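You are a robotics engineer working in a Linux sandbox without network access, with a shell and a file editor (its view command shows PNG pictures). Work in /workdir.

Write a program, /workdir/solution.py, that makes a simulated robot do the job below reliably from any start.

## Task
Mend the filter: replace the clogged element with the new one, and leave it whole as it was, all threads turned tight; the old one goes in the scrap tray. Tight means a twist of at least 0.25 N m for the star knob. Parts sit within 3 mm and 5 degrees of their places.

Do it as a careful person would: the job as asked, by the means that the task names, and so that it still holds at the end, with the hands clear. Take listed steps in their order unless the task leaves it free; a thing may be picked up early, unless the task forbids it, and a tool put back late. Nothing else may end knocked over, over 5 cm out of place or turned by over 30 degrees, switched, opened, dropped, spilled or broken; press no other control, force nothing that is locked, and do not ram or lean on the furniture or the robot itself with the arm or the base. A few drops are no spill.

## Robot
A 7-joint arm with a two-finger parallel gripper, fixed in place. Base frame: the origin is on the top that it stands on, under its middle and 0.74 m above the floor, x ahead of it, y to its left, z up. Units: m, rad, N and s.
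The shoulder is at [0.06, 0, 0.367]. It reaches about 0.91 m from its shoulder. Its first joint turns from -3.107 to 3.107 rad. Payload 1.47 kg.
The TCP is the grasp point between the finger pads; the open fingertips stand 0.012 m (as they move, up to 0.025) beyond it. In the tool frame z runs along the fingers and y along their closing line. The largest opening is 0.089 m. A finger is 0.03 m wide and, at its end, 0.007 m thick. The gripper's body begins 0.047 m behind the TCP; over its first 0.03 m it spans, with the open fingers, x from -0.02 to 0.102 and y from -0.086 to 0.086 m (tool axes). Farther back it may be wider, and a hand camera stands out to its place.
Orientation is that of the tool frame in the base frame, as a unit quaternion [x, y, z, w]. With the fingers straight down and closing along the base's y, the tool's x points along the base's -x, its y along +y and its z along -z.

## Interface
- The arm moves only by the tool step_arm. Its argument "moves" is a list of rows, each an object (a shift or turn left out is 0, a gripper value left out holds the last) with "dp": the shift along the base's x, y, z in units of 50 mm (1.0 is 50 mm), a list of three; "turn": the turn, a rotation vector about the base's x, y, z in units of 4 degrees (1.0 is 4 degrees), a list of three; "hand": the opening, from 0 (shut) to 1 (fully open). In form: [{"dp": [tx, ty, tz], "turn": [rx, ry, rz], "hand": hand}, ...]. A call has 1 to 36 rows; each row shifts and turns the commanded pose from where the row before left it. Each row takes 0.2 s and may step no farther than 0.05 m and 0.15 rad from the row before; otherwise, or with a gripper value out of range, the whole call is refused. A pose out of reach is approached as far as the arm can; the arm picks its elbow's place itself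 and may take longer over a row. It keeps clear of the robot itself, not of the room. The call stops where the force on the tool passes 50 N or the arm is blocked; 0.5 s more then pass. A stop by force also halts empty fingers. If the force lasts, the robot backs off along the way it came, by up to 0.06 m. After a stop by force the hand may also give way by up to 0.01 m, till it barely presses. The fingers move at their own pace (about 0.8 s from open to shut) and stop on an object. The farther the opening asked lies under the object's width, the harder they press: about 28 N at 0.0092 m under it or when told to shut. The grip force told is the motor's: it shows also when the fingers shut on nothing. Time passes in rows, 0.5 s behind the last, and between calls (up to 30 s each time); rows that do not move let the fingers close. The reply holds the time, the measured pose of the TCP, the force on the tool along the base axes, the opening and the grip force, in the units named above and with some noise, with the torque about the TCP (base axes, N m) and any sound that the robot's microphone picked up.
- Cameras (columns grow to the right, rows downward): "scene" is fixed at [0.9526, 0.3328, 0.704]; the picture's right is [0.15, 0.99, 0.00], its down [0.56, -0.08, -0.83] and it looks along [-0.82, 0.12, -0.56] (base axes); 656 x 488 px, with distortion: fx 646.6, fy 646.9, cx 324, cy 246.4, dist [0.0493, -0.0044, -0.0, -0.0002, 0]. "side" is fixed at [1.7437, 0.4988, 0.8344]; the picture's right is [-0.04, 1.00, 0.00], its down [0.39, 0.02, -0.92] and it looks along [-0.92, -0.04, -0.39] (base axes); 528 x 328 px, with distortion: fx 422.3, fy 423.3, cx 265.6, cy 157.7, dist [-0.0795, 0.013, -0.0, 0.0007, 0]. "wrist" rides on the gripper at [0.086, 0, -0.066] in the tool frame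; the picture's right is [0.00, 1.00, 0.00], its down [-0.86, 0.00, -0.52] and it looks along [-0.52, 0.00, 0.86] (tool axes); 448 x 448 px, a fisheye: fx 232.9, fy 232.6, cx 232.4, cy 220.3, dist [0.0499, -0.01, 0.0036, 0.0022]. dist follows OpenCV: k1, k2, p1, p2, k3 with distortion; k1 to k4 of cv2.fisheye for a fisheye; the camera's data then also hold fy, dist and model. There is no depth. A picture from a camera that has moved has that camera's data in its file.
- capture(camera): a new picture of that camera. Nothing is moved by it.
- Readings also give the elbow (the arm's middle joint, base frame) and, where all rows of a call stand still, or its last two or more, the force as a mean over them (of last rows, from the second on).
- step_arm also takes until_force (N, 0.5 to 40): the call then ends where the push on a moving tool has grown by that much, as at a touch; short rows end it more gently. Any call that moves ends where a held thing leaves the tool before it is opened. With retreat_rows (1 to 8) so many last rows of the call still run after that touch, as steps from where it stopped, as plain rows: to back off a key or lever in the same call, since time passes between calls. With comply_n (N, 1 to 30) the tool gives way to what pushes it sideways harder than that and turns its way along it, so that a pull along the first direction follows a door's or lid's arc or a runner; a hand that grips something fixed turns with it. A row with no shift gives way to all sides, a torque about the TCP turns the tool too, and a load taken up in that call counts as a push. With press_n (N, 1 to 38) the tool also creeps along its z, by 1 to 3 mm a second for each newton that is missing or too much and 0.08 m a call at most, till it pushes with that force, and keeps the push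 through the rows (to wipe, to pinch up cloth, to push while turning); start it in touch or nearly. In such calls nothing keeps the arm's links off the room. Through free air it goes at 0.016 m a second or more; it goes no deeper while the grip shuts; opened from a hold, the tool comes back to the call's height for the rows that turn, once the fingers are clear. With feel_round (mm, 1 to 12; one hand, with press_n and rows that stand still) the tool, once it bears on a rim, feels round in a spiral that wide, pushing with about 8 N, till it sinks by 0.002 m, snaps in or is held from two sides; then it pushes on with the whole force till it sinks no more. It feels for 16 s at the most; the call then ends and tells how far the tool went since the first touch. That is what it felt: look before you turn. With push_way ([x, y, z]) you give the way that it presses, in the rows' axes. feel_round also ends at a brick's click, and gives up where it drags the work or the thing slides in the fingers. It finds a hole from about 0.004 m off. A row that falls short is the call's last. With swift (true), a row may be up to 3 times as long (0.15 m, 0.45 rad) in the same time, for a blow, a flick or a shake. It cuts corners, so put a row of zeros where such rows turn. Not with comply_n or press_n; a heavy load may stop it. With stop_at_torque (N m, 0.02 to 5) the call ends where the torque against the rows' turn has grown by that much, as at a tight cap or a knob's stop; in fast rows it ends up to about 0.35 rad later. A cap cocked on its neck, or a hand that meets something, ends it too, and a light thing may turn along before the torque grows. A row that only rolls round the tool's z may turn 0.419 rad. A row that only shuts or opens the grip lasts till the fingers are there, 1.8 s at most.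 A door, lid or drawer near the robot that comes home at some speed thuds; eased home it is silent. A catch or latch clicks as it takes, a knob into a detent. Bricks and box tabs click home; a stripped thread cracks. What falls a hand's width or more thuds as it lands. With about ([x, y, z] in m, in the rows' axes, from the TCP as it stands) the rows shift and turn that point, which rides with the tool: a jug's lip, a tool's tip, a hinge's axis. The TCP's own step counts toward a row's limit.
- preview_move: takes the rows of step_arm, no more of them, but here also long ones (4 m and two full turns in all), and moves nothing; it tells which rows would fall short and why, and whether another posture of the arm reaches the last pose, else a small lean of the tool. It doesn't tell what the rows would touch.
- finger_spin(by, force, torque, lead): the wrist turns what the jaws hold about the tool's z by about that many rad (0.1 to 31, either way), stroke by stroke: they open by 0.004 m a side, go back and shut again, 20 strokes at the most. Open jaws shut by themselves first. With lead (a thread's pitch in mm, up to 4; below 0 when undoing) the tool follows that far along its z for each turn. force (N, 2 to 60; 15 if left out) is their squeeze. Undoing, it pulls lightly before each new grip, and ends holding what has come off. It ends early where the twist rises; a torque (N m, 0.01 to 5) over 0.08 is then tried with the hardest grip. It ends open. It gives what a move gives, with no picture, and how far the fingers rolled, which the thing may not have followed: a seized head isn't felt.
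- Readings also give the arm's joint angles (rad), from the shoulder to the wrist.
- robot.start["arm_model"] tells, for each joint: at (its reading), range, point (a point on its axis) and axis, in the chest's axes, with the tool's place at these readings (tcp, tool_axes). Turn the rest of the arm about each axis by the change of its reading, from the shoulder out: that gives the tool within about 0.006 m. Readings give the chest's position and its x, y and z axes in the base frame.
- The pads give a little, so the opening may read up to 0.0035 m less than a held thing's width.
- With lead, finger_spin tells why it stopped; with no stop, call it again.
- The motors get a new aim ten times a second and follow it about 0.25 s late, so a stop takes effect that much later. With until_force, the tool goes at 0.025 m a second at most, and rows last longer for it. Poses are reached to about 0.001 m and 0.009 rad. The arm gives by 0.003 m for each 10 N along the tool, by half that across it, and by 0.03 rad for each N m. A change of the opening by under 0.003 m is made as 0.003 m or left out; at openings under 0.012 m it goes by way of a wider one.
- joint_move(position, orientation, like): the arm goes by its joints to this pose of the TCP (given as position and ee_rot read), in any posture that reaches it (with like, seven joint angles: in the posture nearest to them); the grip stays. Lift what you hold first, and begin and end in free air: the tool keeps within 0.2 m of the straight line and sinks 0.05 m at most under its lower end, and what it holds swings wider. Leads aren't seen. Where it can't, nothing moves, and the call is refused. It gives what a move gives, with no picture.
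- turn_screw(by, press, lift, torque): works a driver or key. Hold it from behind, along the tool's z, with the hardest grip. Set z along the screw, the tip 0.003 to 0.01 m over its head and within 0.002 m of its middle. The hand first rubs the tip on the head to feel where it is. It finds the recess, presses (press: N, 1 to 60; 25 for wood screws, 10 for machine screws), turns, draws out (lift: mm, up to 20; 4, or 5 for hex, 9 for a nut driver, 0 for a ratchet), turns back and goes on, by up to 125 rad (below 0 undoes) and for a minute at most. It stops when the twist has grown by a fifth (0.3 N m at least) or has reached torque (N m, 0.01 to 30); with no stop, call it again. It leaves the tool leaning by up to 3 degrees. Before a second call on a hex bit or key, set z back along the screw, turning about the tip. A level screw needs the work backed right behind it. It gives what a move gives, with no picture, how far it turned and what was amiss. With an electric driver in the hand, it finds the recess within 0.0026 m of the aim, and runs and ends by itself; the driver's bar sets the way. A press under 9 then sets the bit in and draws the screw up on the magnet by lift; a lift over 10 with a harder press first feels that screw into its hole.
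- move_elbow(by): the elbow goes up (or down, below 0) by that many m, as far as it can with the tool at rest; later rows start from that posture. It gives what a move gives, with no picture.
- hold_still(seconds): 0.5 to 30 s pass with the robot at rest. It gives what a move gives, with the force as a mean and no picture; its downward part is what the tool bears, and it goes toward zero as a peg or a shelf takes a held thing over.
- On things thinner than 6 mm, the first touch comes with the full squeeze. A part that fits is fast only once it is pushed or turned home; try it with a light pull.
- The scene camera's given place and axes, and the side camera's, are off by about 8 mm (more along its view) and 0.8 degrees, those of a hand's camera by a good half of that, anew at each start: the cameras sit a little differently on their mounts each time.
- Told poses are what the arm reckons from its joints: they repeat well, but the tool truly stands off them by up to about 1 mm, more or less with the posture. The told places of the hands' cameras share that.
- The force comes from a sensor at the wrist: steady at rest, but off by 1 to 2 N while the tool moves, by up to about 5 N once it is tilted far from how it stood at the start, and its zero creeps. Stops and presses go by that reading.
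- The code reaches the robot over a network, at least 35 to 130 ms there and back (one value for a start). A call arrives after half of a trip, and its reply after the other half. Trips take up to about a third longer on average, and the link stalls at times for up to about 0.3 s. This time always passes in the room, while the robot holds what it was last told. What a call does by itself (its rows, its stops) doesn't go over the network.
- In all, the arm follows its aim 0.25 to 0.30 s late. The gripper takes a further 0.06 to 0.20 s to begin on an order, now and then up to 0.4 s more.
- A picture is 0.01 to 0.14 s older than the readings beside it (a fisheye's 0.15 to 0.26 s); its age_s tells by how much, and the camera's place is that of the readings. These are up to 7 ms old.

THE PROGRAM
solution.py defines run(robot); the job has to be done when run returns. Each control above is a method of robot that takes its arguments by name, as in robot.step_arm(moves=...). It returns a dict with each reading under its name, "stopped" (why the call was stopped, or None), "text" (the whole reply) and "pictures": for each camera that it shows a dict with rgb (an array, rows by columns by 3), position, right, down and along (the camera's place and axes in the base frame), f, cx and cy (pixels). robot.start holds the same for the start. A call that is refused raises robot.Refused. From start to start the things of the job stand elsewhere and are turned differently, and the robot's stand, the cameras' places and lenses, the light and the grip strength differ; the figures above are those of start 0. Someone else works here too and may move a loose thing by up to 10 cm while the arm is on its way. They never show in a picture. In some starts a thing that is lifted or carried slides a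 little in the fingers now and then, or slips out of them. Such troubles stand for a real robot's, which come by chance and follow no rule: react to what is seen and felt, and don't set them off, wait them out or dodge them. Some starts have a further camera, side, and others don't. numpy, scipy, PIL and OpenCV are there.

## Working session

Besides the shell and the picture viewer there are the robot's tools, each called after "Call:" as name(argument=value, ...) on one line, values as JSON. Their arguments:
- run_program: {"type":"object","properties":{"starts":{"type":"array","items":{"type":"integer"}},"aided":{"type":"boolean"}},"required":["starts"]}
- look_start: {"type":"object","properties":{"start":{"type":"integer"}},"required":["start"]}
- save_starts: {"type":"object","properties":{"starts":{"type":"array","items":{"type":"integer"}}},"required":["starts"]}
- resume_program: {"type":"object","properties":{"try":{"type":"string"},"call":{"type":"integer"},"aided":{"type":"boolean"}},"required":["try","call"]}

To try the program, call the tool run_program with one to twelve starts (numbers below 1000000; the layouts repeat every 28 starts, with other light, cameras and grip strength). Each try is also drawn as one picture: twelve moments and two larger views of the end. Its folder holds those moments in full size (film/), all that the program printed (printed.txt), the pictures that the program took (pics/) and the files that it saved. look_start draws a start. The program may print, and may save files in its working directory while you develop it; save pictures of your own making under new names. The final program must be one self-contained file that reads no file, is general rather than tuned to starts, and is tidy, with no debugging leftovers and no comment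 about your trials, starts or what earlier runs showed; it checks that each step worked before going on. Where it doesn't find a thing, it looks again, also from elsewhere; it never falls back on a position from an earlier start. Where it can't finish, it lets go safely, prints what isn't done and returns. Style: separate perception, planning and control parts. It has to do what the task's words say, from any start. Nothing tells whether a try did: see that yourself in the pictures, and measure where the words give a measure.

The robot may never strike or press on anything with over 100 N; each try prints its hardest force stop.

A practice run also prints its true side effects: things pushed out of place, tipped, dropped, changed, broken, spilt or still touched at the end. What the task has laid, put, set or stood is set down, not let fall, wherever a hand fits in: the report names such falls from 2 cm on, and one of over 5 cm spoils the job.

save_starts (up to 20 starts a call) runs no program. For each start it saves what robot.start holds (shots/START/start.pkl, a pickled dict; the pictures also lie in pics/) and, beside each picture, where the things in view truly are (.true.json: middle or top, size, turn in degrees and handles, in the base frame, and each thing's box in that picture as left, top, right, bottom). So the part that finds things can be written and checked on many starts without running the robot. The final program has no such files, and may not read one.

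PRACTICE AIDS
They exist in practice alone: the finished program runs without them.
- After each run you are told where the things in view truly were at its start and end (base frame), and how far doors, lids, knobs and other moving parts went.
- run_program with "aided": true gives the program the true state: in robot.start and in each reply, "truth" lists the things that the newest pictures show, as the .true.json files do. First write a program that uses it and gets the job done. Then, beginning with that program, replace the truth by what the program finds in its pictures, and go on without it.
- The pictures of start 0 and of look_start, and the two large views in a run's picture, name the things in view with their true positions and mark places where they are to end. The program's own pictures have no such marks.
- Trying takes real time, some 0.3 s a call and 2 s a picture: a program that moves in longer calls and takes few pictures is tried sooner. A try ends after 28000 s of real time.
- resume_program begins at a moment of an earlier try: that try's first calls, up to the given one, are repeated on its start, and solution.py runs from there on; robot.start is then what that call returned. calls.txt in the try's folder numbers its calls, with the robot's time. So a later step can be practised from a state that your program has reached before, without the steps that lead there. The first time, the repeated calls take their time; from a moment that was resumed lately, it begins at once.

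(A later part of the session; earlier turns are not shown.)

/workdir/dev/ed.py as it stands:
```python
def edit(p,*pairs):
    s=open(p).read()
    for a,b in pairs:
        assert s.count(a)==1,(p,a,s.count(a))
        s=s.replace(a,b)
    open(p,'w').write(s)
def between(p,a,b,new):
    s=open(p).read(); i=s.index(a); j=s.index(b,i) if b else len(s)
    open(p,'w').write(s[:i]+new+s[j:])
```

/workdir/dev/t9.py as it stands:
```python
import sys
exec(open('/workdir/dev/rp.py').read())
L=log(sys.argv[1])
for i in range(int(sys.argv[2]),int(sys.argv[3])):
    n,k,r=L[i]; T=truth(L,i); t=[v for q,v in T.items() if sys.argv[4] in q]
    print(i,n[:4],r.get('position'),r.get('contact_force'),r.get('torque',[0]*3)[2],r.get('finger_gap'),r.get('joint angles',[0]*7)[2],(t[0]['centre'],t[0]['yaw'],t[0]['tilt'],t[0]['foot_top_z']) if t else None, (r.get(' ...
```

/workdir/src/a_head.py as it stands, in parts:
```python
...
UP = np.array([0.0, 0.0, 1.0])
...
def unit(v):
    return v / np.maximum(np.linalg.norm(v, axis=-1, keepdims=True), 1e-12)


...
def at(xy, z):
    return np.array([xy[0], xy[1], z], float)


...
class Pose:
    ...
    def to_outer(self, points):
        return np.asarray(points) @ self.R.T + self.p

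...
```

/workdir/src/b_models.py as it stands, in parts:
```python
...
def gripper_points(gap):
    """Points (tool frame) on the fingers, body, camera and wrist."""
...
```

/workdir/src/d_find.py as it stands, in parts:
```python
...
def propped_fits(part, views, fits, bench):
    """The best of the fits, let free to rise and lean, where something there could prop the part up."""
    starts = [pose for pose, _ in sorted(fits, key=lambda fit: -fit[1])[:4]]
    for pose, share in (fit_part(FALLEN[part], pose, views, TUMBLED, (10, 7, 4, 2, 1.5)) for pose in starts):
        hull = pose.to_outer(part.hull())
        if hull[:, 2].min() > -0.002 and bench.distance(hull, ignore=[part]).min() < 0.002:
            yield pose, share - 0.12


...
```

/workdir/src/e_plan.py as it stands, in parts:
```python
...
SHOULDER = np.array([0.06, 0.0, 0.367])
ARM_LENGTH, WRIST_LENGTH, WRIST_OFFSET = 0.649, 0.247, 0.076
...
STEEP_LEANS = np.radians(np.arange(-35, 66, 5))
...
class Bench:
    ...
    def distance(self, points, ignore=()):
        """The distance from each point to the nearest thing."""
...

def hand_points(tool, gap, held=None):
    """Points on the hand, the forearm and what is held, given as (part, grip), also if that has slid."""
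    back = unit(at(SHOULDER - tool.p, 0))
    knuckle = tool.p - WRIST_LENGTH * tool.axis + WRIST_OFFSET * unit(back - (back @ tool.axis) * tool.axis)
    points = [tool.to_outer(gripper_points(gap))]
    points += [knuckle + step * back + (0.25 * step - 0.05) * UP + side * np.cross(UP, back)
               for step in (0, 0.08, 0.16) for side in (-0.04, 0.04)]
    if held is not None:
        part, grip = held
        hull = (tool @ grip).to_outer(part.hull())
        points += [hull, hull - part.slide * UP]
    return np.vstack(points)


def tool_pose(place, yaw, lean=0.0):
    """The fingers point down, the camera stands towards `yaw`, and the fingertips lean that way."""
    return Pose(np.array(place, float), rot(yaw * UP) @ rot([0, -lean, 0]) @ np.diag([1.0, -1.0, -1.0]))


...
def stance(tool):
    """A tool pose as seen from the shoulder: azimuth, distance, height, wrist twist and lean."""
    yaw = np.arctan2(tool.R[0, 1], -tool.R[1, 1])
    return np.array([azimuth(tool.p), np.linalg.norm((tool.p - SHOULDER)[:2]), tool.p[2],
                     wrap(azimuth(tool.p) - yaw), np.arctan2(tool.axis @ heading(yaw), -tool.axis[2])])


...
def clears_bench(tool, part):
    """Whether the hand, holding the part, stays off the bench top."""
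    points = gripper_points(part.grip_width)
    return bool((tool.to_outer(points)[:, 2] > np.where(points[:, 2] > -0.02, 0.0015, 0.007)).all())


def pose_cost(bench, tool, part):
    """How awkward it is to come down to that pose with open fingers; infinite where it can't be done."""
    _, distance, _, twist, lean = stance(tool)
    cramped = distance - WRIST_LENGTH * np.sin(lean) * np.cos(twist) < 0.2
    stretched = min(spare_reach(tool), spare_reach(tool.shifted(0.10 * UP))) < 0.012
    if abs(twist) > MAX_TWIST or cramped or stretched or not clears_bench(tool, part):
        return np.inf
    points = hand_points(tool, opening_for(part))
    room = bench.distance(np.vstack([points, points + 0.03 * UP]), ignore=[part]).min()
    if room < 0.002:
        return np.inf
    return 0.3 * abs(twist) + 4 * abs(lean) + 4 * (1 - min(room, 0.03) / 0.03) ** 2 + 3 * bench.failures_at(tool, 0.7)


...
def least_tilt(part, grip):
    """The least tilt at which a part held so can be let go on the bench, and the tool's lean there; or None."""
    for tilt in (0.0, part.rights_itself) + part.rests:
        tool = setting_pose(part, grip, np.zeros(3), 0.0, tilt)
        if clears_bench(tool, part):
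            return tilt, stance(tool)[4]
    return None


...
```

```bash
cd /workdir && python3 - <<'E'
exec(open('/workdir/dev/ed.py').read())
edit('src/d_find.py',("and bench.distance(hull, ignore=[part]).min() < 0.002:","and -0.004 < bench.distance(hull, ignore=[part]).min() < 0.002:"))
p='src/e_plan.py'
between(p,'def hand_points','def tool_pose','''def forearm_points(tool):
    """Points under the wrist's joints and the forearm."""
    back = unit(at(SHOULDER - tool.p, 0))
    knuckle = tool.p - WRIST_LENGTH * tool.axis + WRIST_OFFSET * unit(back - (back @ tool.axis) * tool.axis)
    return np.array([knuckle + step * back + (0.25 * step - 0.05) * UP + side * np.cross(UP, back)
                     for step in (0, 0.08, 0.16) for side in (-0.04, 0.04)])


def hand_points(tool, gap, held=None):
    """Points on the hand, the forearm and what is held, given as (part, grip), also if that has slid."""
    points = [tool.to_outer(gripper_points(gap)), forearm_points(tool)]
    if held is not None:
        part, grip = held
        hull = (tool @ grip).to_outer(part.hull())
        points += [hull, hull - part.slide * UP]
    return np.vstack(points)


''')
edit(p,("np.cos(twist) < 0.2\n","np.cos(twist) < 0.2 or forearm_points(tool)[:, 2].min() < 0.02\n"),
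('''        if clears_bench(tool, part):
            return tilt, stance(tool)[4]''','''        lean = stance(tool)[4]
        if abs(lean) < STEEP_LEANS[-1] + 0.03 and clears_bench(tool, part):
            return tilt, lean'''))
E
grep -h -A3 TURN runs/028_start14[0256]/notes.txt | grep -E "TURN|stand" | cut -c1-120; sed -n '/^336/,/^362/p' runs/028_start145/notes.txt;  python3 dev/t9.py 028_start145 337 364 knob | cut -c1-170 | grep -v "capt\|prev" | sed -n '1,2p;7,30p'; grep -h "undone\|knob down" runs/028*/notes.txt | cut -c11-
```

```text
 97 173.4 TURN star knob [180.00 90.00] [-14.27 55.00] 0.601
107 205.4 stand star knob -0.001 [-148.98 -35.31]
120 226.9 TURN star knob [89.74 0.00] [-151.66 55.00] 0.484
130 263.3 stand star knob 0.001 [0.00 -34.82]
160 329.2 TURN filter bowl [88.96 0.00] [-66.25 45.00] 0.537
170 360.3 stand filter bowl 0.001 [59.65 -44.02]
 87 142.4 TURN star knob [88.60 11.46] [26.51 -30.00] 0.564
 96 173.3 stand star knob -0.000 [-30.63 47.32]
117 226.4 stand filter bowl 0.000 [0.0051 -0.2338]
220 418.8 TURN brass cap [120.89 120.89] [46.45 0.00] 0.634
229 442.7 stand brass cap 0.000 [91.04 -0.19]
241 456.2 TURN brass cap [119.16 45.84] [-57.09 45.00] 0.419
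250 483.3 stand brass cap -0.001 [58.39 -28.22]
 97 168.1 TURN star knob [49.33 0.00] [115.26 15.00] 0.587
107 199.8 stand star knob -0.001 [29.60 -34.34]
316 596.8 TURN star knob [49.20 0.00] [66.49 15.00] 0.413
325 624.7 stand star knob -0.000 [29.49 -33.95]
268 512.1 TURN star knob [180.00 90.00] [7.43 -35.00] 0.463
277 539.9 stand star knob 0.001 [62.15 55.10]
289 555.1 TURN star knob [90.12 11.46] [59.22 -35.00] 0.427
299 593.5 stand star knob -0.001 [-30.71 43.90]
336 640.9 SEARCH star knob [0.4141 -0.4326 0.0123] 0.000
338 652.6 look star knob [0.0819 -0.3690 0.0000] [-1.01 0.00]
340 654.5 look star knob None [-0.9837 0.0000]
349 667.4 SEARCH star knob [0.4142 -0.4324 0.0124] 0.000
351 680.6 look star knob [-0.1748 -0.0457 -0.0000] [59.23 0.00]
353 682.6 look star knob [0.3063 -0.8664 0.0000] [59.48 0.00]
360 699.8 knob down 0.485 [-1.50 0.50 1.10]
362 704.2 NOT CAUGHT
337 step [0.4139, -0.4325, 0.1287] [-0.7, -0.1, 0.2] 0.0 0.0676 0.298 ([0.415, -0.432, 0.012], 116.0, 0, [0.0, 0.025]) 
339 step [0.4143, -0.4328, 0.0736] [-0.9, 0.0, 0.7] 0.01 0.0676 0.251 ([0.415, -0.432, 0.012], 116.0, 0, [0.0, 0.025]) 
348 step [0.4145, -0.4334, 0.3298] [-0.7, -0.3, 0.6] 0.01 0.0883 0.71 ([0.415, -0.432, 0.012], 116.0, 0, [0.0, 0.025]) 
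350 step [0.4138, -0.4333, 0.1286] [-1.0, -0.3, 0.7] 0.01 0.0676 0.187 ([0.415, -0.432, 0.012], 116.0, 0, [0.0, 0.025]) 
352 step [0.4133, -0.4332, 0.0743] [-1.1, -0.2, 1.0] 0.01 0.0676 0.175 ([0.415, -0.432, 0.012], 116.0, 0, [0.0, 0.025]) 
354 step [0.4149, -0.4331, 0.0637] [-1.0, -0.1, 1.2] 0.01 0.0676 0.168 ([0.415, -0.432, 0.012], 116.0, 0, [0.0, 0.025]) 
355 step [0.4148, -0.434, 0.0293] [-1.1, -0.2, 0.9] 0.01 0.0676 0.145 ([0.415, -0.432, 0.012], 116.0, 0, [0.0, 0.025]) 
356 step [0.415, -0.4338, 0.0295] [-1.1, -0.1, 1.0] 0.01 0.0384 0.145 ([0.416, -0.433, 0.012], 115.0, 0, [0.0, 0.025]) 
357 step [0.4457, -0.2614, 0.2051] [-1.1, -0.6, 0.7] 0.02 0.0384 0.871 ([0.446, -0.263, 0.188], -49.0, 0, [0.175, 0.2]) 
358 step [0.4458, -0.2614, 0.2052] [-1.1, -0.5, 0.6] 0.01 0.0384 0.871 ([0.446, -0.263, 0.188], -49.0, 0, [0.176, 0.2]) 
359 step [0.4454, -0.262, 0.1938] [-1.0, -0.3, 0.7] 0.01 0.0384 0.85 ([0.446, -0.263, 0.177], -49.0, 0, [0.164, 0.189]) 
360 step [0.4453, -0.2615, 0.182] [-1.5, 0.5, 1.1] 0.0 0.0384 0.826 ([0.446, -0.262, 0.165], -49.0, 5, [0.15, 0.179]) stopped in row 14: t
361 step [0.4452, -0.2618, 0.1818] [-2.4, 0.4, 3.8] 0.02 0.0384 0.243 ([0.446, -0.261, 0.165], 71.0, 4, [0.15, 0.179]) 
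362 step [0.4452, -0.2627, 0.1891] [-0.9, -0.3, 0.6] 0.01 0.0384 0.243 ([0.446, -0.262, 0.172], 71.0, 4, [0.157, 0.186]) 
363 step [0.4452, -0.262, 0.2043] [-1.2, -0.3, 0.4] 0.01 0.0384 0.665 ([0.445, -0.263, 0.187], -49.0, 5, [0.173, 0.202]) 
undone 9 0.038 [-0.4984 -0.3714 0.0000]
undone 9 0.039 [-0.5867 -0.6776 0.0000]
undone 9 0.039 [-0.4739 0.5564 0.0000]
knob down -0.527 [0.50 1.80 0.70]
undone 9 0.038 [-0.6694 -0.6255 0.0000]
undone 9 0.038 [-0.8281 0.6479 0.0000]
undone 9 0.039 [0.4737 0.4678 0.0000]
knob down 0.485 [-1.50 0.50 1.10]
knob down 1.385 [-0.8000 -0.2000 0.4000]
undone 9 0.039 [0.34 -1.46 0.00]
undone 2 0.039 [-0.0750 0.0331 0.0000]
knob down -0.500 [-0.30 -1.30 -0.70]
undone 9 0.038 [0.70 1.13 0.00]
```

```bash
cd /workdir && ls && wc -l src/* && cat dev/build.py dev/inject.py dev/n.sh
```

```text
card.png
dev
pics
runs
sheet0.png
sheet12.png
sheet24.png
shots
solution.py
src
src_v1
start0
survey.py
v.png
   79 src/a_head.py
  166 src/b_models.py
  232 src/c_view.py
  252 src/d_find.py
  340 src/e_plan.py
  127 src/f_arm.py
  435 src/g_job.py
 1631 total
import glob,sys,re
src=''.join(open(f).read() for f in sorted(glob.glob('/workdir/src/[a-z]_*.py')))
if 'dev' in sys.argv: src+=open('/workdir/dev/logger.py').read()
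else: src=re.sub(r'(?m)^ *note\(.*\n','',src)
compile(src,'solution.py','exec')
open('/workdir/solution.py','w').write(src); print(len(src.splitlines()),'lines')

import sys as _sys
_CHANCE = 0.4
_PLAN = {}
_follow = Arm.follow
def _inject(arm, poses, gap=None, still=0, **guards):
    f, names, job = _sys._getframe(1), [], None
    while f:
        names.append(f.f_code.co_name)
        if isinstance(f.f_locals.get('self'), Job): job = f.f_locals['self']
        f = f.f_back
    where = 'draw' if 'draw_off_rod' in names else 'travel' if 'travel' in names else None
    if job and job.hand and job.hand.part and where and job.to_do:
        key = len(job.to_do)
        if key not in _PLAN:
            rng = np.random.default_rng(int(abs(job.bench.axis[0]) * 1e7) + key)
            chance = _CHANCE * (1.6 if job.hand.part in (KNOB, BOWL, NEW) else 0.8)
            _PLAN[key] = (('draw' if where == 'draw' and rng.random() < 0.3 else 'travel'), rng.random()) if rng.random() < chance else None
        if _PLAN[key] and _PLAN[key][0] == where:
            poses = list(poses); k = int(_PLAN[key][1] * len(poses) * (0.85 if where == 'travel' else 1)); _PLAN[key] = None
            path = ([arm.aim] + poses)[:k + 3]; rows = arm._rows(path)[:36]; rows[min(k, len(rows) - 1)]['hand'] = 1.0
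            arm._read(arm.robot.step_arm(moves=rows)); arm.aim = arm.pose
            note('INJECT', job.hand.part.name, where, k, len(poses))
            arm.move(arm.aim.shifted(0.03 * UP)); arm.set_gap(0); arm.aim = arm.pose; arm.stopped = 'the held thing left the tool'
            return False
    return _follow(arm, poses, gap, still, **guards)
Arm.follow = _inject
#!/bin/bash
# short view of notes: n.sh RUNGLOB
for d in /workdir/runs/$1; do echo -n "${d##*start}: "; grep -E "INJECT|SLIPPED|SEARCH|TURN|NO GRIP|MISSED|TROUBLE|GAVE|EXC|Error|NOT |FELT|None|REFUSED|tight|in tray False" $d/notes.txt | sed -E 's/^ *([0-9]+) +[0-9.]+ /\1 /; s/(star|filter|brass) //; s/ element//; s/the twist at.*//; s/\[[-0-9. ]+\] ([0-9]+)\.[0-9]+$/t\1/; s/\.00//g' | grep -v SLIPPED.*XX | cut -c1-${2:-70} | tr '\n' '|'; echo; done
```

```bash
cd /workdir && cat src/a_head.py src/b_models.py src/c_view.py
```

```text
"""Replace the clogged element of a coolant filter.

The filter is a stack on a threaded rod: element, brass cap, bowl, star knob.
The file has four parts: models of the things, perception, planning, control.
"""
from contextlib import suppress
from dataclasses import dataclass, field, replace
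from itertools import islice, product

import cv2
import numpy as np
from scipy import ndimage
from scipy.optimize import least_squares, minimize
from scipy.spatial.transform import Rotation

UP = np.array([0.0, 0.0, 1.0])


class Trouble(Exception):
    """A step could not be finished."""


def unit(v):
    return v / np.maximum(np.linalg.norm(v, axis=-1, keepdims=True), 1e-12)


def rot(vector):
    return Rotation.from_rotvec(vector).as_matrix()


def rotvec(matrix):
    return Rotation.from_matrix(matrix).as_rotvec()


def wrap(angle, period=2 * np.pi):
    return (angle + period / 2) % period - period / 2


def heading(angle):
    return np.array([np.cos(angle), np.sin(angle), 0.0])


def at(xy, z):
    return np.array([xy[0], xy[1], z], float)


@dataclass(frozen=True)
class Pose:
    """A place and axes. A part's origin is the middle of its foot, its z the bore."""
    p: np.ndarray
    R: np.ndarray = field(default_factory=lambda: np.eye(3))

    def __matmul__(self, other):
        return Pose(self.p + self.R @ other.p, self.R @ other.R)

    def inverse(self):
        return Pose(-self.R.T @ self.p, self.R.T)

    def to_outer(self, points):
        return np.asarray(points) @ self.R.T + self.p

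    def to_inner(self, points):
        return (np.asarray(points) - self.p) @ self.R

    def shifted(self, by):
        return Pose(self.p + by, self.R)

    @property
    def axis(self):
        return self.R[:, 2]

    @property
    def tilt(self):
        return float(np.arccos(np.clip(self.R[2, 2], -1, 1)))

    @property
    def yaw(self):
        return float(np.arctan2(self.R[1, 0], self.R[0, 0]))


# ---------------------------------------------------------------------------
# Models of the things
# ---------------------------------------------------------------------------

@dataclass(frozen=True, eq=False)
class Part:
    """A turned part: its outline and the edges that show on it. Models of one name are one part."""
    name: str
    colour: str
    profile: tuple          # (z, radius) from the foot to the top
    rims: tuple             # (z, radius, cue, side): circles that show as edges
    walls: tuple            # (z from, z to, radius): cylinders that show in outline
    grip_z: float           # the TCP's height above its foot in a grip from above
    pinch_z: float          # the height on it at which the pads press
    grip_width: float
    slide: float            # how far it can slide down in the fingers and still be held
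    seat_z: float           # height of its foot in the assembled filter
    rests: tuple            # tilts in which it can lie when it has fallen
    rights_itself: float    # a tilt from which it still falls back on its foot
    lobe_depth: float = 0.0
    grazing: float = 0.0    # sine of the flattest sight at which marks on its wall are sought

    def __eq__(self, other):
        return self.name == other.name

    def __hash__(self):
        return hash(self.name)

    @property
    def height(self):
        return self.profile[-1][0]

    @property
    def radius(self):
        return max(r for _, r in self.profile)

    def middle(self, pose):
        return pose.to_outer(self.height / 2 * UP)

    def lobed(self, radius, angle):
        """The radius at that angle; only the widest rings carry the six lobes."""
        depth = self.lobe_depth * (radius > 0.7 * self.radius)
        return radius - depth * (1 - np.cos(6 * angle)) / 2

    def contains(self, points, margin=0.0):
        """Which points (in the part's frame) lie deeper in it than the margin."""
        z = points[..., 2]
        radius = np.interp(z, *zip(*self.profile))
        radius = self.lobed(radius, np.arctan2(points[..., 1], points[..., 0]))
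        inside = np.hypot(points[..., 0], points[..., 1]) < radius - margin
        return inside & (z > margin) & (z < self.height - margin)

    def ring(self, z, radius, count):
        angle = np.arange(count) * 2 * np.pi / count
        r = self.lobed(np.full(count, radius), angle)
        return np.stack([r * np.cos(angle), r * np.sin(angle), np.full(count, z)], -1)

    def hull(self):
        return np.vstack([self.ring(z, radius, 12) for z, radius in self.profile])

    def gripped_at(self, pinch_z):
        return replace(self, pinch_z=pinch_z, grip_z=pinch_z + self.grip_z - self.pinch_z)

    def resting(self, tilt, turn=0.0):
        """Its pose on the bench, with its middle over the origin and its top leaning towards `turn`."""
        R = rot(turn * UP) @ rot([0, tilt, 0]) @ rot(np.pi / 6 * UP)
        return Pose(at(-R[:, 2] * self.height / 2, -(self.hull() @ R.T)[:, 2].min()), R)


KNOB = Part("star knob", "dark",
            profile=((0, 0.010), (0.0119, 0.010), (0.012, 0.020), (0.0228, 0.0202), (0.0247, 0.004)),
            rims=((0.012, 0.020, "dark", "outline"), (0.0228, 0.0202, "dark", "outline")),
            walls=(), grip_z=0.029, pinch_z=0.017, grip_width=0.039, slide=0.015, seat_z=0.144,
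            rests=(0.86, np.pi / 2, np.pi), rights_itself=0.2, lobe_depth=0.004)
ROUND_KNOB = replace(KNOB, lobe_depth=0.0, profile=tuple((z, min(r, 0.0185)) for z, r in KNOB.profile),
                     rims=tuple((z, 0.0185, cue, side) for z, _, cue, side in KNOB.rims))
KNOB_TURNS = np.radians([0, 20, 40])
BOWL = Part("filter bowl", "blue",
            profile=((0, 0.029), (0.0995, 0.029), (0.104, 0.026)),
            rims=((0.104, 0.026, "blue", "outline"), (0.0995, 0.029, "blue", "outline"),
                  (0.0594, 0.029, "dark", "below"), (0.0654, 0.029, "dark", "above"),
                  (0.104, 0.0045, "dark", "inside")),
            walls=((0.016, 0.056, 0.029), (0.069, 0.099, 0.029)),
            grip_z=0.086, pinch_z=0.080, grip_width=0.058, slide=0.032, seat_z=0.040,
            rests=(np.pi / 2, np.pi), rights_itself=0.15)
CAP = Part("brass cap", "brass",
           profile=((0, 0.019), (0.004, 0.019), (0.0041, 0.010), (0.019, 0.010)),
           rims=((0.0, 0.019, "brass", "outline"), (0.004, 0.019, "brass", "outline"),
                 (0.019, 0.010, "brass", "outline"), (0.019, 0.0046, "dark", "inside")),
           walls=(), grip_z=0.031, pinch_z=0.013, grip_width=0.020, slide=0.010, seat_z=0.120,
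           rests=(2.11, np.pi), rights_itself=0.8)
NEW = Part("new element", "grey",
           profile=((0, 0.022), (0.080, 0.022)),
           rims=((0.080, 0.022, "grey", "outline"), (0.0, 0.022, "dark", "outline"),
                 (0.080, 0.008, "dark", "inside")),
           walls=(), grip_z=0.072, pinch_z=0.064, grip_width=0.044, slide=0.026, seat_z=0.040,
           rests=(np.pi / 2,), rights_itself=0.2)
OLD = replace(NEW, name="clogged element", colour="dark",
              rims=((0.080, 0.022, "any", "outline"), (0.0, 0.022, "dark", "outline"),
                    (0.080, 0.008, "dark", "inside")),
              walls=((0.014, 0.074, 0.0215),))


def fallen_element(part):
    ends = tuple(rim for z in (0.0, 0.080) for rim in ((z, 0.022, "any", "outline"), (z, 0.008, "dark", "inside")))
    return replace(part, rims=ends, walls=((0.008, 0.074, 0.0215),))


FALLEN = {  # the edges that show on each part when it lies, and where it is gripped then
    KNOB: replace(KNOB, grip_z=0.034,
                  rims=KNOB.rims + ((0.0, 0.010, "dark", "outline"), (0.0, 0.0035, "dark", "inside"))),
    BOWL: replace(BOWL, grazing=0.4, rims=BOWL.rims + ((0.0, 0.029, "blue", "outline"),)),
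    CAP: replace(CAP, grip_z=0.019, pinch_z=0.002, grip_width=0.038),
    NEW: fallen_element(NEW),
    OLD: fallen_element(OLD)}
ELEMENTS = (NEW, OLD)

ROD_TOP = 0.152
PITCH = 0.00125
BASE_RADIUS, BASE_HEIGHT = 0.038, 0.052
PLATE, PORTS = np.array([0.063, 0.048, 0.008]), np.array([0.072, 0.012, 0.038])  # half length, half width, height
TRAY_SIZE, TRAY_FLOOR = np.array([0.160, 0.130, 0.035]), 0.004
LEAFLET_SIZE = np.array([0.420, 0.193, 0.265])
LEAFLET_FACE = np.array([[-0.21, 0, 0], [0.21, 0, 0], [0.21, 0.135, 0.265], [-0.21, 0.135, 0.265]])


def flipped(part, pose):
    """The pose in which a part with like ends fills the same room the other way round."""
    return pose @ Pose(part.height * UP, np.diag([1.0, -1.0, -1.0]))


def box(xs, ys, zs):
    return np.array([[x, y, z] for x in xs for y in ys for z in zs], float)


def fingertip_reach(gap):
    """How far the fingertips stand beyond the TCP at that opening."""
    return float(np.interp(gap, [0, 0.02, 0.04, 0.06, 0.075, 0.089],
                           [0.025, 0.025, 0.0235, 0.0205, 0.017, 0.012]))


def gripper_outline(gap):
    """Blocks (tool frame) that cover what the wrist camera sees of the gripper."""
    tip, pad = fingertip_reach(gap), gap / 2
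    blocks = [box((-0.022, 0.022), (-0.07, -0.02, 0.02, 0.07), (-0.07, -0.040))]
    for side in (-1, 1):
        blocks.append(box((-0.018, 0.018), (side * (pad - 0.001), side * (pad + 0.012)), (-0.06, tip + 0.003)))
        blocks.append(box((-0.020, 0.020), (side * (pad + 0.004), side * (pad + 0.024)), (-0.06, tip - 0.02)))
        blocks.append(box((-0.020, 0.020), (side * (pad + 0.004), side * 0.09), (-0.06, tip - 0.042)))
    return blocks


def gripper_points(gap):
    """Points (tool frame) on the fingers, body, camera and wrist."""
    tip, pad, span = fingertip_reach(gap), gap / 2, np.linspace
    points = [box((-0.02, 0, 0.02), span(-0.05, 0.05, 5), (-0.047,)),
              box((-0.04, 0.04), span(-0.05, 0.05, 5), (-0.085, -0.12, -0.16, -0.21, -0.26)),
              box((-0.066,), (-0.025, 0, 0.025), (-0.085, -0.11, -0.14)),
              box((0.07, 0.087, 0.104), (-0.02, 0, 0.02), (-0.047, -0.075, -0.1))]
    for side in (-1, 1):
        points += [box((-0.015, 0, 0.015), (side * pad, side * (pad + 0.008)), (tip, tip - 0.015)),
                   box((-0.016, 0.016), (side * (pad + 0.018),), (tip - 0.03,)),
                   box((-0.018, 0.018), (side * (pad + 0.025), side * (pad + 0.042)), (tip - 0.058, tip - 0.09))]
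    return np.vstack(points)


# ---------------------------------------------------------------------------
# Perception
# ---------------------------------------------------------------------------

# How far a fit may move a part: rows of shift (m) and turn (rad), each of its likely size.
ON_BENCH = np.diag([0.005, 0.005, 0, 0, 0, 0.5])[[0, 1, 5]]
ON_ROD = np.diag([0.0005, 0.0005, 0.005, 0.01, 0.01, 0.5])
TUMBLED = np.diag([0.005, 0.005, 0.0005, 0.03, 0.03, 0.3])


def ramp(x, low, high):
    return np.clip((x - low) / (high - low), 0, 1)


class View:
    """A picture with its camera. Colours are taken relative to the bench's wood."""

    def __init__(self, picture, mount=None, gap=None):
        self.rgb = picture["rgb"].astype(np.float32)
        axes = np.array([picture["right"], picture["down"], picture["along"]], float).T
        self.told = Pose(np.array(picture["position"], float), Rotation.from_matrix(axes).as_matrix())
        self.camera = self.told
        self.focal = np.array([picture["f"], picture.get("fy", picture["f"])])
        self.centre = np.array([picture["cx"], picture["cy"]])
        self.dist = np.array(picture.get("dist", np.zeros(5)), float)
        self.fisheye = picture.get("model") == "fisheye"
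        self.tool, self.gap = None if mount is None else self.told @ mount.inverse(), gap
        self.valid = self._valid_pixels()
        self.cues, self.levels = self._colours()

    def mounted(self, error):
        """The camera's pose under a mounting error (shift, then turn, in its own axes)."""
        return self.told @ Pose(error[:3], rot(error[3:]))

    def project(self, points, camera=None):
        c = (camera or self.camera).to_inner(points)
        k, off_axis = self.dist, np.maximum(np.hypot(c[..., 0], c[..., 1]), 1e-9)
        if self.fisheye:
            t = np.arctan2(off_axis, c[..., 2])
            bent = t * (1 + k[0] * t ** 2 + k[1] * t ** 4 + k[2] * t ** 6 + k[3] * t ** 8)
            bent = np.where(t < 1.4, bent, 9.0)
        else:
            t = off_axis / np.maximum(c[..., 2], 1e-6)
            bent = np.where(t < 1.2, t * (1 + k[0] * t ** 2 + k[1] * t ** 4), 9.0)
        return self.centre + self.focal * c[..., :2] * (bent / off_axis)[..., None]

    def sample(self, image, pixels):
        """Bilinear samples of a one- or three-channel image; 0 outside it."""
        flat = pixels.reshape(-1, 2).astype(np.float32)
        padded = np.resize(flat, (len(flat) // 1024 + 1, 1024, 2))
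        values = cv2.remap(image, padded, None, cv2.INTER_LINEAR)
        return values.reshape(-1, *image.shape[2:])[:len(flat)].reshape(pixels.shape[:-1] + image.shape[2:])

    def cue_at(self, cue, points):
        """A colour cue at points of the room, and whether the picture shows them."""
        pixels = self.project(points)
        return self.sample(self.cues[cue], pixels), self.sample(self.valid, pixels) > 0.99

    def _valid_pixels(self):
        """The pixels that show neither the lens's black corners nor the gripper."""
        valid = np.ones(self.rgb.shape[:2], np.uint8)
        if self.fisheye:
            rows, columns = np.indices(valid.shape)
            lit = self.rgb.max(-1) > 12
            far = np.hypot(columns - self.centre[0], rows - self.centre[1]) > 0.9 * self.focal[0]
            valid = cv2.erode((lit | ~far).astype(np.uint8), np.ones((5, 5), np.uint8))
        if self.tool is not None:
            for corners in gripper_outline(self.gap):
                pixels = self.project(self.tool.to_outer(corners))
                cv2.fillConvexPoly(valid, cv2.convexHull(np.round(pixels).astype(np.int32)), 0)
        return valid.astype(np.float32)

    def _colours(self):
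        """For each colour a cue from 0 to 1, and a level that falls across its edges."""
        log = np.log(cv2.GaussianBlur(self.rgb, (0, 0), 0.6) + 8)
        red, blue, light = log[..., 0] - log[..., 1], log[..., 2] - log[..., 1], log[..., 1]
        plain = (self.valid > 0) & (np.abs(red - 0.08) < 0.25) & (np.abs(blue + 0.2) < 0.3) & (light > 4.3)
        if plain.sum() > 500:
            low, high = np.percentile((red - blue)[plain], [62, 90])
            plain &= (red - blue >= low) & (red - blue <= high)
        else:
            plain = self.valid > 0
        red, blue, light = (x - np.median(x[plain]) for x in (red, blue, light))
        cool, glare = blue - red, ramp(light, 0.15, 0.25) * ramp(self.rgb[..., 0], 235, 250)
        cues = {"blue": ramp(cool, 0.36, 0.58),
                "red": ramp(red, 0.4, 0.8),
                "brass": np.maximum(ramp(-blue, 0.15, 0.4) * ramp(-red, -0.6, -0.45), glare),
                "dark": ramp(-light, 0.45, 1.05),
                "grey": ramp(cool, 0.05, 0.12) * ramp(-cool, -0.5, -0.36),
                "wood": ramp(-cool, -0.1, -0.05) * ramp(cool, -0.18, -0.1) * ramp(light, -0.9, -0.6)}
        cues["dark"] *= 1 - np.maximum(cues["blue"], cues["red"])
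        cues["paper"] = cues["grey"] * ramp(light, -0.5, -0.2)
        return cues, {"blue": cool, "grey": cool, "brass": -blue, "dark": -light}


def model_edges(part, pose, view, covers=()):
    """The part's edges that the camera can see: points, tangents and a point on
    the side where the cue is high (all in the part's frame), and the cues."""
    eye = pose.to_inner(view.camera.p)
    points, tangents, inner, cues, outline = [], [], [], [], []

    def add(where, along, towards, cue, in_outline):
        points.append(where), tangents.append(along), inner.append(towards)
        cues.extend([cue] * len(where)), outline.extend([in_outline] * len(where))

    for z, radius, cue, side in part.rims:
        ring = part.ring(z, radius, 72 if radius > 0.015 else 36)
        towards = {"below": ring - 0.001 * UP, "above": ring + 0.001 * UP}.get(side, ring * [0.95, 0.95, 1])
        along = unit(np.roll(ring, -1, 0) - np.roll(ring, 1, 0))
        facing = (unit(eye - ring) * np.cross(along, UP)).sum(1) >= (part.grazing if side in ("below", "above") else -2)
        add(ring[facing], along[facing], towards[facing], cue, side == "outline")
    for low, high, radius in part.walls:
        if np.hypot(*eye[:2]) > 1.1 * radius:
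            spread = np.arccos(radius / np.hypot(*eye[:2]))
            for angle in np.arctan2(eye[1], eye[0]) + np.array([-spread, spread]):
                line = radius * heading(angle) + np.arange(low, high, 0.003)[:, None] * UP
                add(line, np.tile(UP, (len(line), 1)), line * [0.95, 0.95, 1], part.colour, False)
    points, tangents, inner = np.vstack(points), np.vstack(tangents), np.vstack(inner)
    steps = np.geomspace(0.0008, 0.12, 36)[:, None, None] * unit(eye - points)
    hidden = part.contains(points + steps, 0.00015).any(0)
    hidden |= np.array(outline) & part.contains(points - steps, 0.00015).any(0)
    for other, other_pose in covers:
        hidden |= other.contains(other_pose.to_inner(pose.to_outer(points + steps)), -0.0015).any(0)
    return points[~hidden], tangents[~hidden], inner[~hidden], np.array(cues)[~hidden]


def match_edges(part, pose, view, reach, covers=()):
    """Finds the picture's edge within `reach` pixels of each model edge point.
    Gives the points (part frame), their edge pixels, the normals, and how many were sought."""
    points, tangents, inner, cues = model_edges(part, pose, view, covers)
    pixels = view.project(pose.to_outer(points))
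    along = unit(view.project(pose.to_outer(points + 1e-4 * tangents)) - pixels)
    normals = along[:, ::-1] * [1, -1]
    normals *= np.sign(((pixels - view.project(pose.to_outer(inner))) * normals).sum(1))[:, None]
    offsets = np.arange(-reach - 1.5, reach + 1.6, 0.5)
    lines = pixels[:, None] + offsets[:, None] * normals[:, None]
    shown = view.sample(view.valid, lines[:, np.abs(offsets) <= 2]).min(1) > 0.99
    points, pixels, normals, lines, cues = (x[shown] for x in (points, pixels, normals, lines, cues))
    if len(points) == 0:
        return points, pixels, normals, 0
    slope = ndimage.gaussian_filter1d(view.sample(view.rgb, lines), 1.4, axis=1, order=1, mode="nearest")
    strength = np.linalg.norm(slope, axis=-1)
    fall = np.ones_like(strength)
    for cue in set(cues) - {"any"}:
        values = view.sample(view.levels[cue], lines[cues == cue])
        fall[cues == cue] = ramp(-ndimage.gaussian_filter1d(values, 2, axis=1, order=1, mode="nearest"), 0, 0.015)
    merit = strength * fall * np.exp(-0.5 * (offsets / (reach + 1)) ** 2) * (view.sample(view.valid, lines) > 0.99)
    peaks = (strength[:, 1:-1] >= strength[:, :-2]) & (strength[:, 1:-1] > strength[:, 2:])
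    merit = merit[:, 1:-1] * peaks * (np.abs(offsets[1:-1]) <= reach)
    rows, best = np.arange(len(points)), merit.argmax(1) + 1
    before, top, after = (strength[rows, best + i] for i in (-1, 0, 1))
    found = merit.max(1) > 2.0
    shift = offsets[best] + 0.25 * (after - before) / np.maximum(2 * top - before - after, 1e-6)
    return points[found], (pixels + shift[:, None] * normals)[found], normals[found], len(points)


def edge_errors(view, pose, match, camera=None):
    points, pixels, normals, _ = match
    return ((view.project(pose.to_outer(points), camera) - pixels) * normals).sum(1)


def fit_part(part, pose, views, freedom, reaches=(5, 3, 2, 1.5), covers=()):
    """Moves the pose along the rows of `freedom` (shift and turn about the grip
    point, each scaled to its likely size) till the edges fit the pictures.
    Gives the pose and the share of its edges that the pictures confirm."""
    pivot, freedom = pose.to_outer(part.pinch_z * UP), np.atleast_2d(freedom)

    def moved(x):
        change = x @ freedom
        turn = rot(change[3:])
        return Pose(pivot + change[:3] + turn @ (pose.p - pivot), turn @ pose.R)

    def errors(x):
        return np.concatenate([edge_errors(v, moved(x), m) for v, m in zip(views, matches)] + [0.5 * x])

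    x = np.zeros(len(freedom))
    for reach in reaches:
        matches = [match_edges(part, moved(x), view, reach, covers) for view in views]
        if sum(len(m[0]) for m in matches) < 8:
            return pose, 0.0
        x = least_squares(errors, x, loss="cauchy", f_scale=max(0.4, reach / 4), max_nfev=15).x
    return moved(x), float((np.abs(errors(x)[:-len(x)]) < 0.8).sum() / sum(m[3] for m in matches))


def shows_bare(view, place, radius, cue, held):
    """Whether the ground round the place has the cue's colour, as far as the held part leaves it in sight."""
    part, grip = held
    points = place + np.vstack([NEW.ring(0, share * radius, 16) for share in (0.3, 0.65, 1.0)])
    rays = points + np.linspace(0, 1, 60)[:, None, None] * (view.camera.p - points)
    values, shown = view.cue_at(cue, points)
    shown &= ~part.contains((view.tool @ grip).to_inner(rays), -0.005).any(0)
    return bool((values[shown] < 0.4).sum() <= 0.12 * shown.sum())


def calibrate(views, centre):
    """Finds the wrist camera's mounting error, the filter's axis and the knob's turn from
    views taken all round the closed filter. Also gives the share of edges confirmed."""
    scale = np.array([0.005] * 3 + [0.008] * 3 + [0.03] * 2 + [1.0])

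    def state(x):
        x = x * scale
        axis = centre[:2] + x[6:8]
        return x[:6], Pose(at(axis, BOWL.seat_z)), Pose(at(axis, KNOB.seat_z), rot(x[8] * UP))

    def misfit(x, matches):
        error, bowl, knob = state(x)
        return np.concatenate([edge_errors(view, pose, match, view.mounted(error))
                               for view, pair in zip(views, matches) for pose, match in zip((bowl, knob), pair)])

    def errors(x, matches):
        prior = np.repeat(0.25 * x[:6], 150)  # edge errors come in runs, so the prior needs weight
        return np.concatenate([misfit(x, matches), x, prior])

    def refine(x, star, reaches):
        for reach in reaches:
            error, bowl, knob = state(x)
            for view in views:
                view.camera = view.mounted(error)
            matches = [(match_edges(BOWL, bowl, view, reach, [(star, knob)]), match_edges(star, knob, view, reach))
                       for view in views]
            x = least_squares(errors, x, args=(matches,), loss="cauchy", f_scale=max(0.5, reach / 4), max_nfev=15).x
        sought = sum(match[3] for pair in matches for match in pair)
        return x, float((np.abs(misfit(x, matches)) < 1).sum() / max(1, sought))

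    x, _ = refine(np.zeros(9), ROUND_KNOB, (16, 12, 8, 5))
    x, share = max((refine(np.append(x[:8], turn), KNOB, (4, 3, 2, 1.5)) for turn in KNOB_TURNS), key=lambda r: r[1])
    error, _, knob = state(x)
    for view in views:
        view.camera = view.mounted(error)
    return error, knob, share
```

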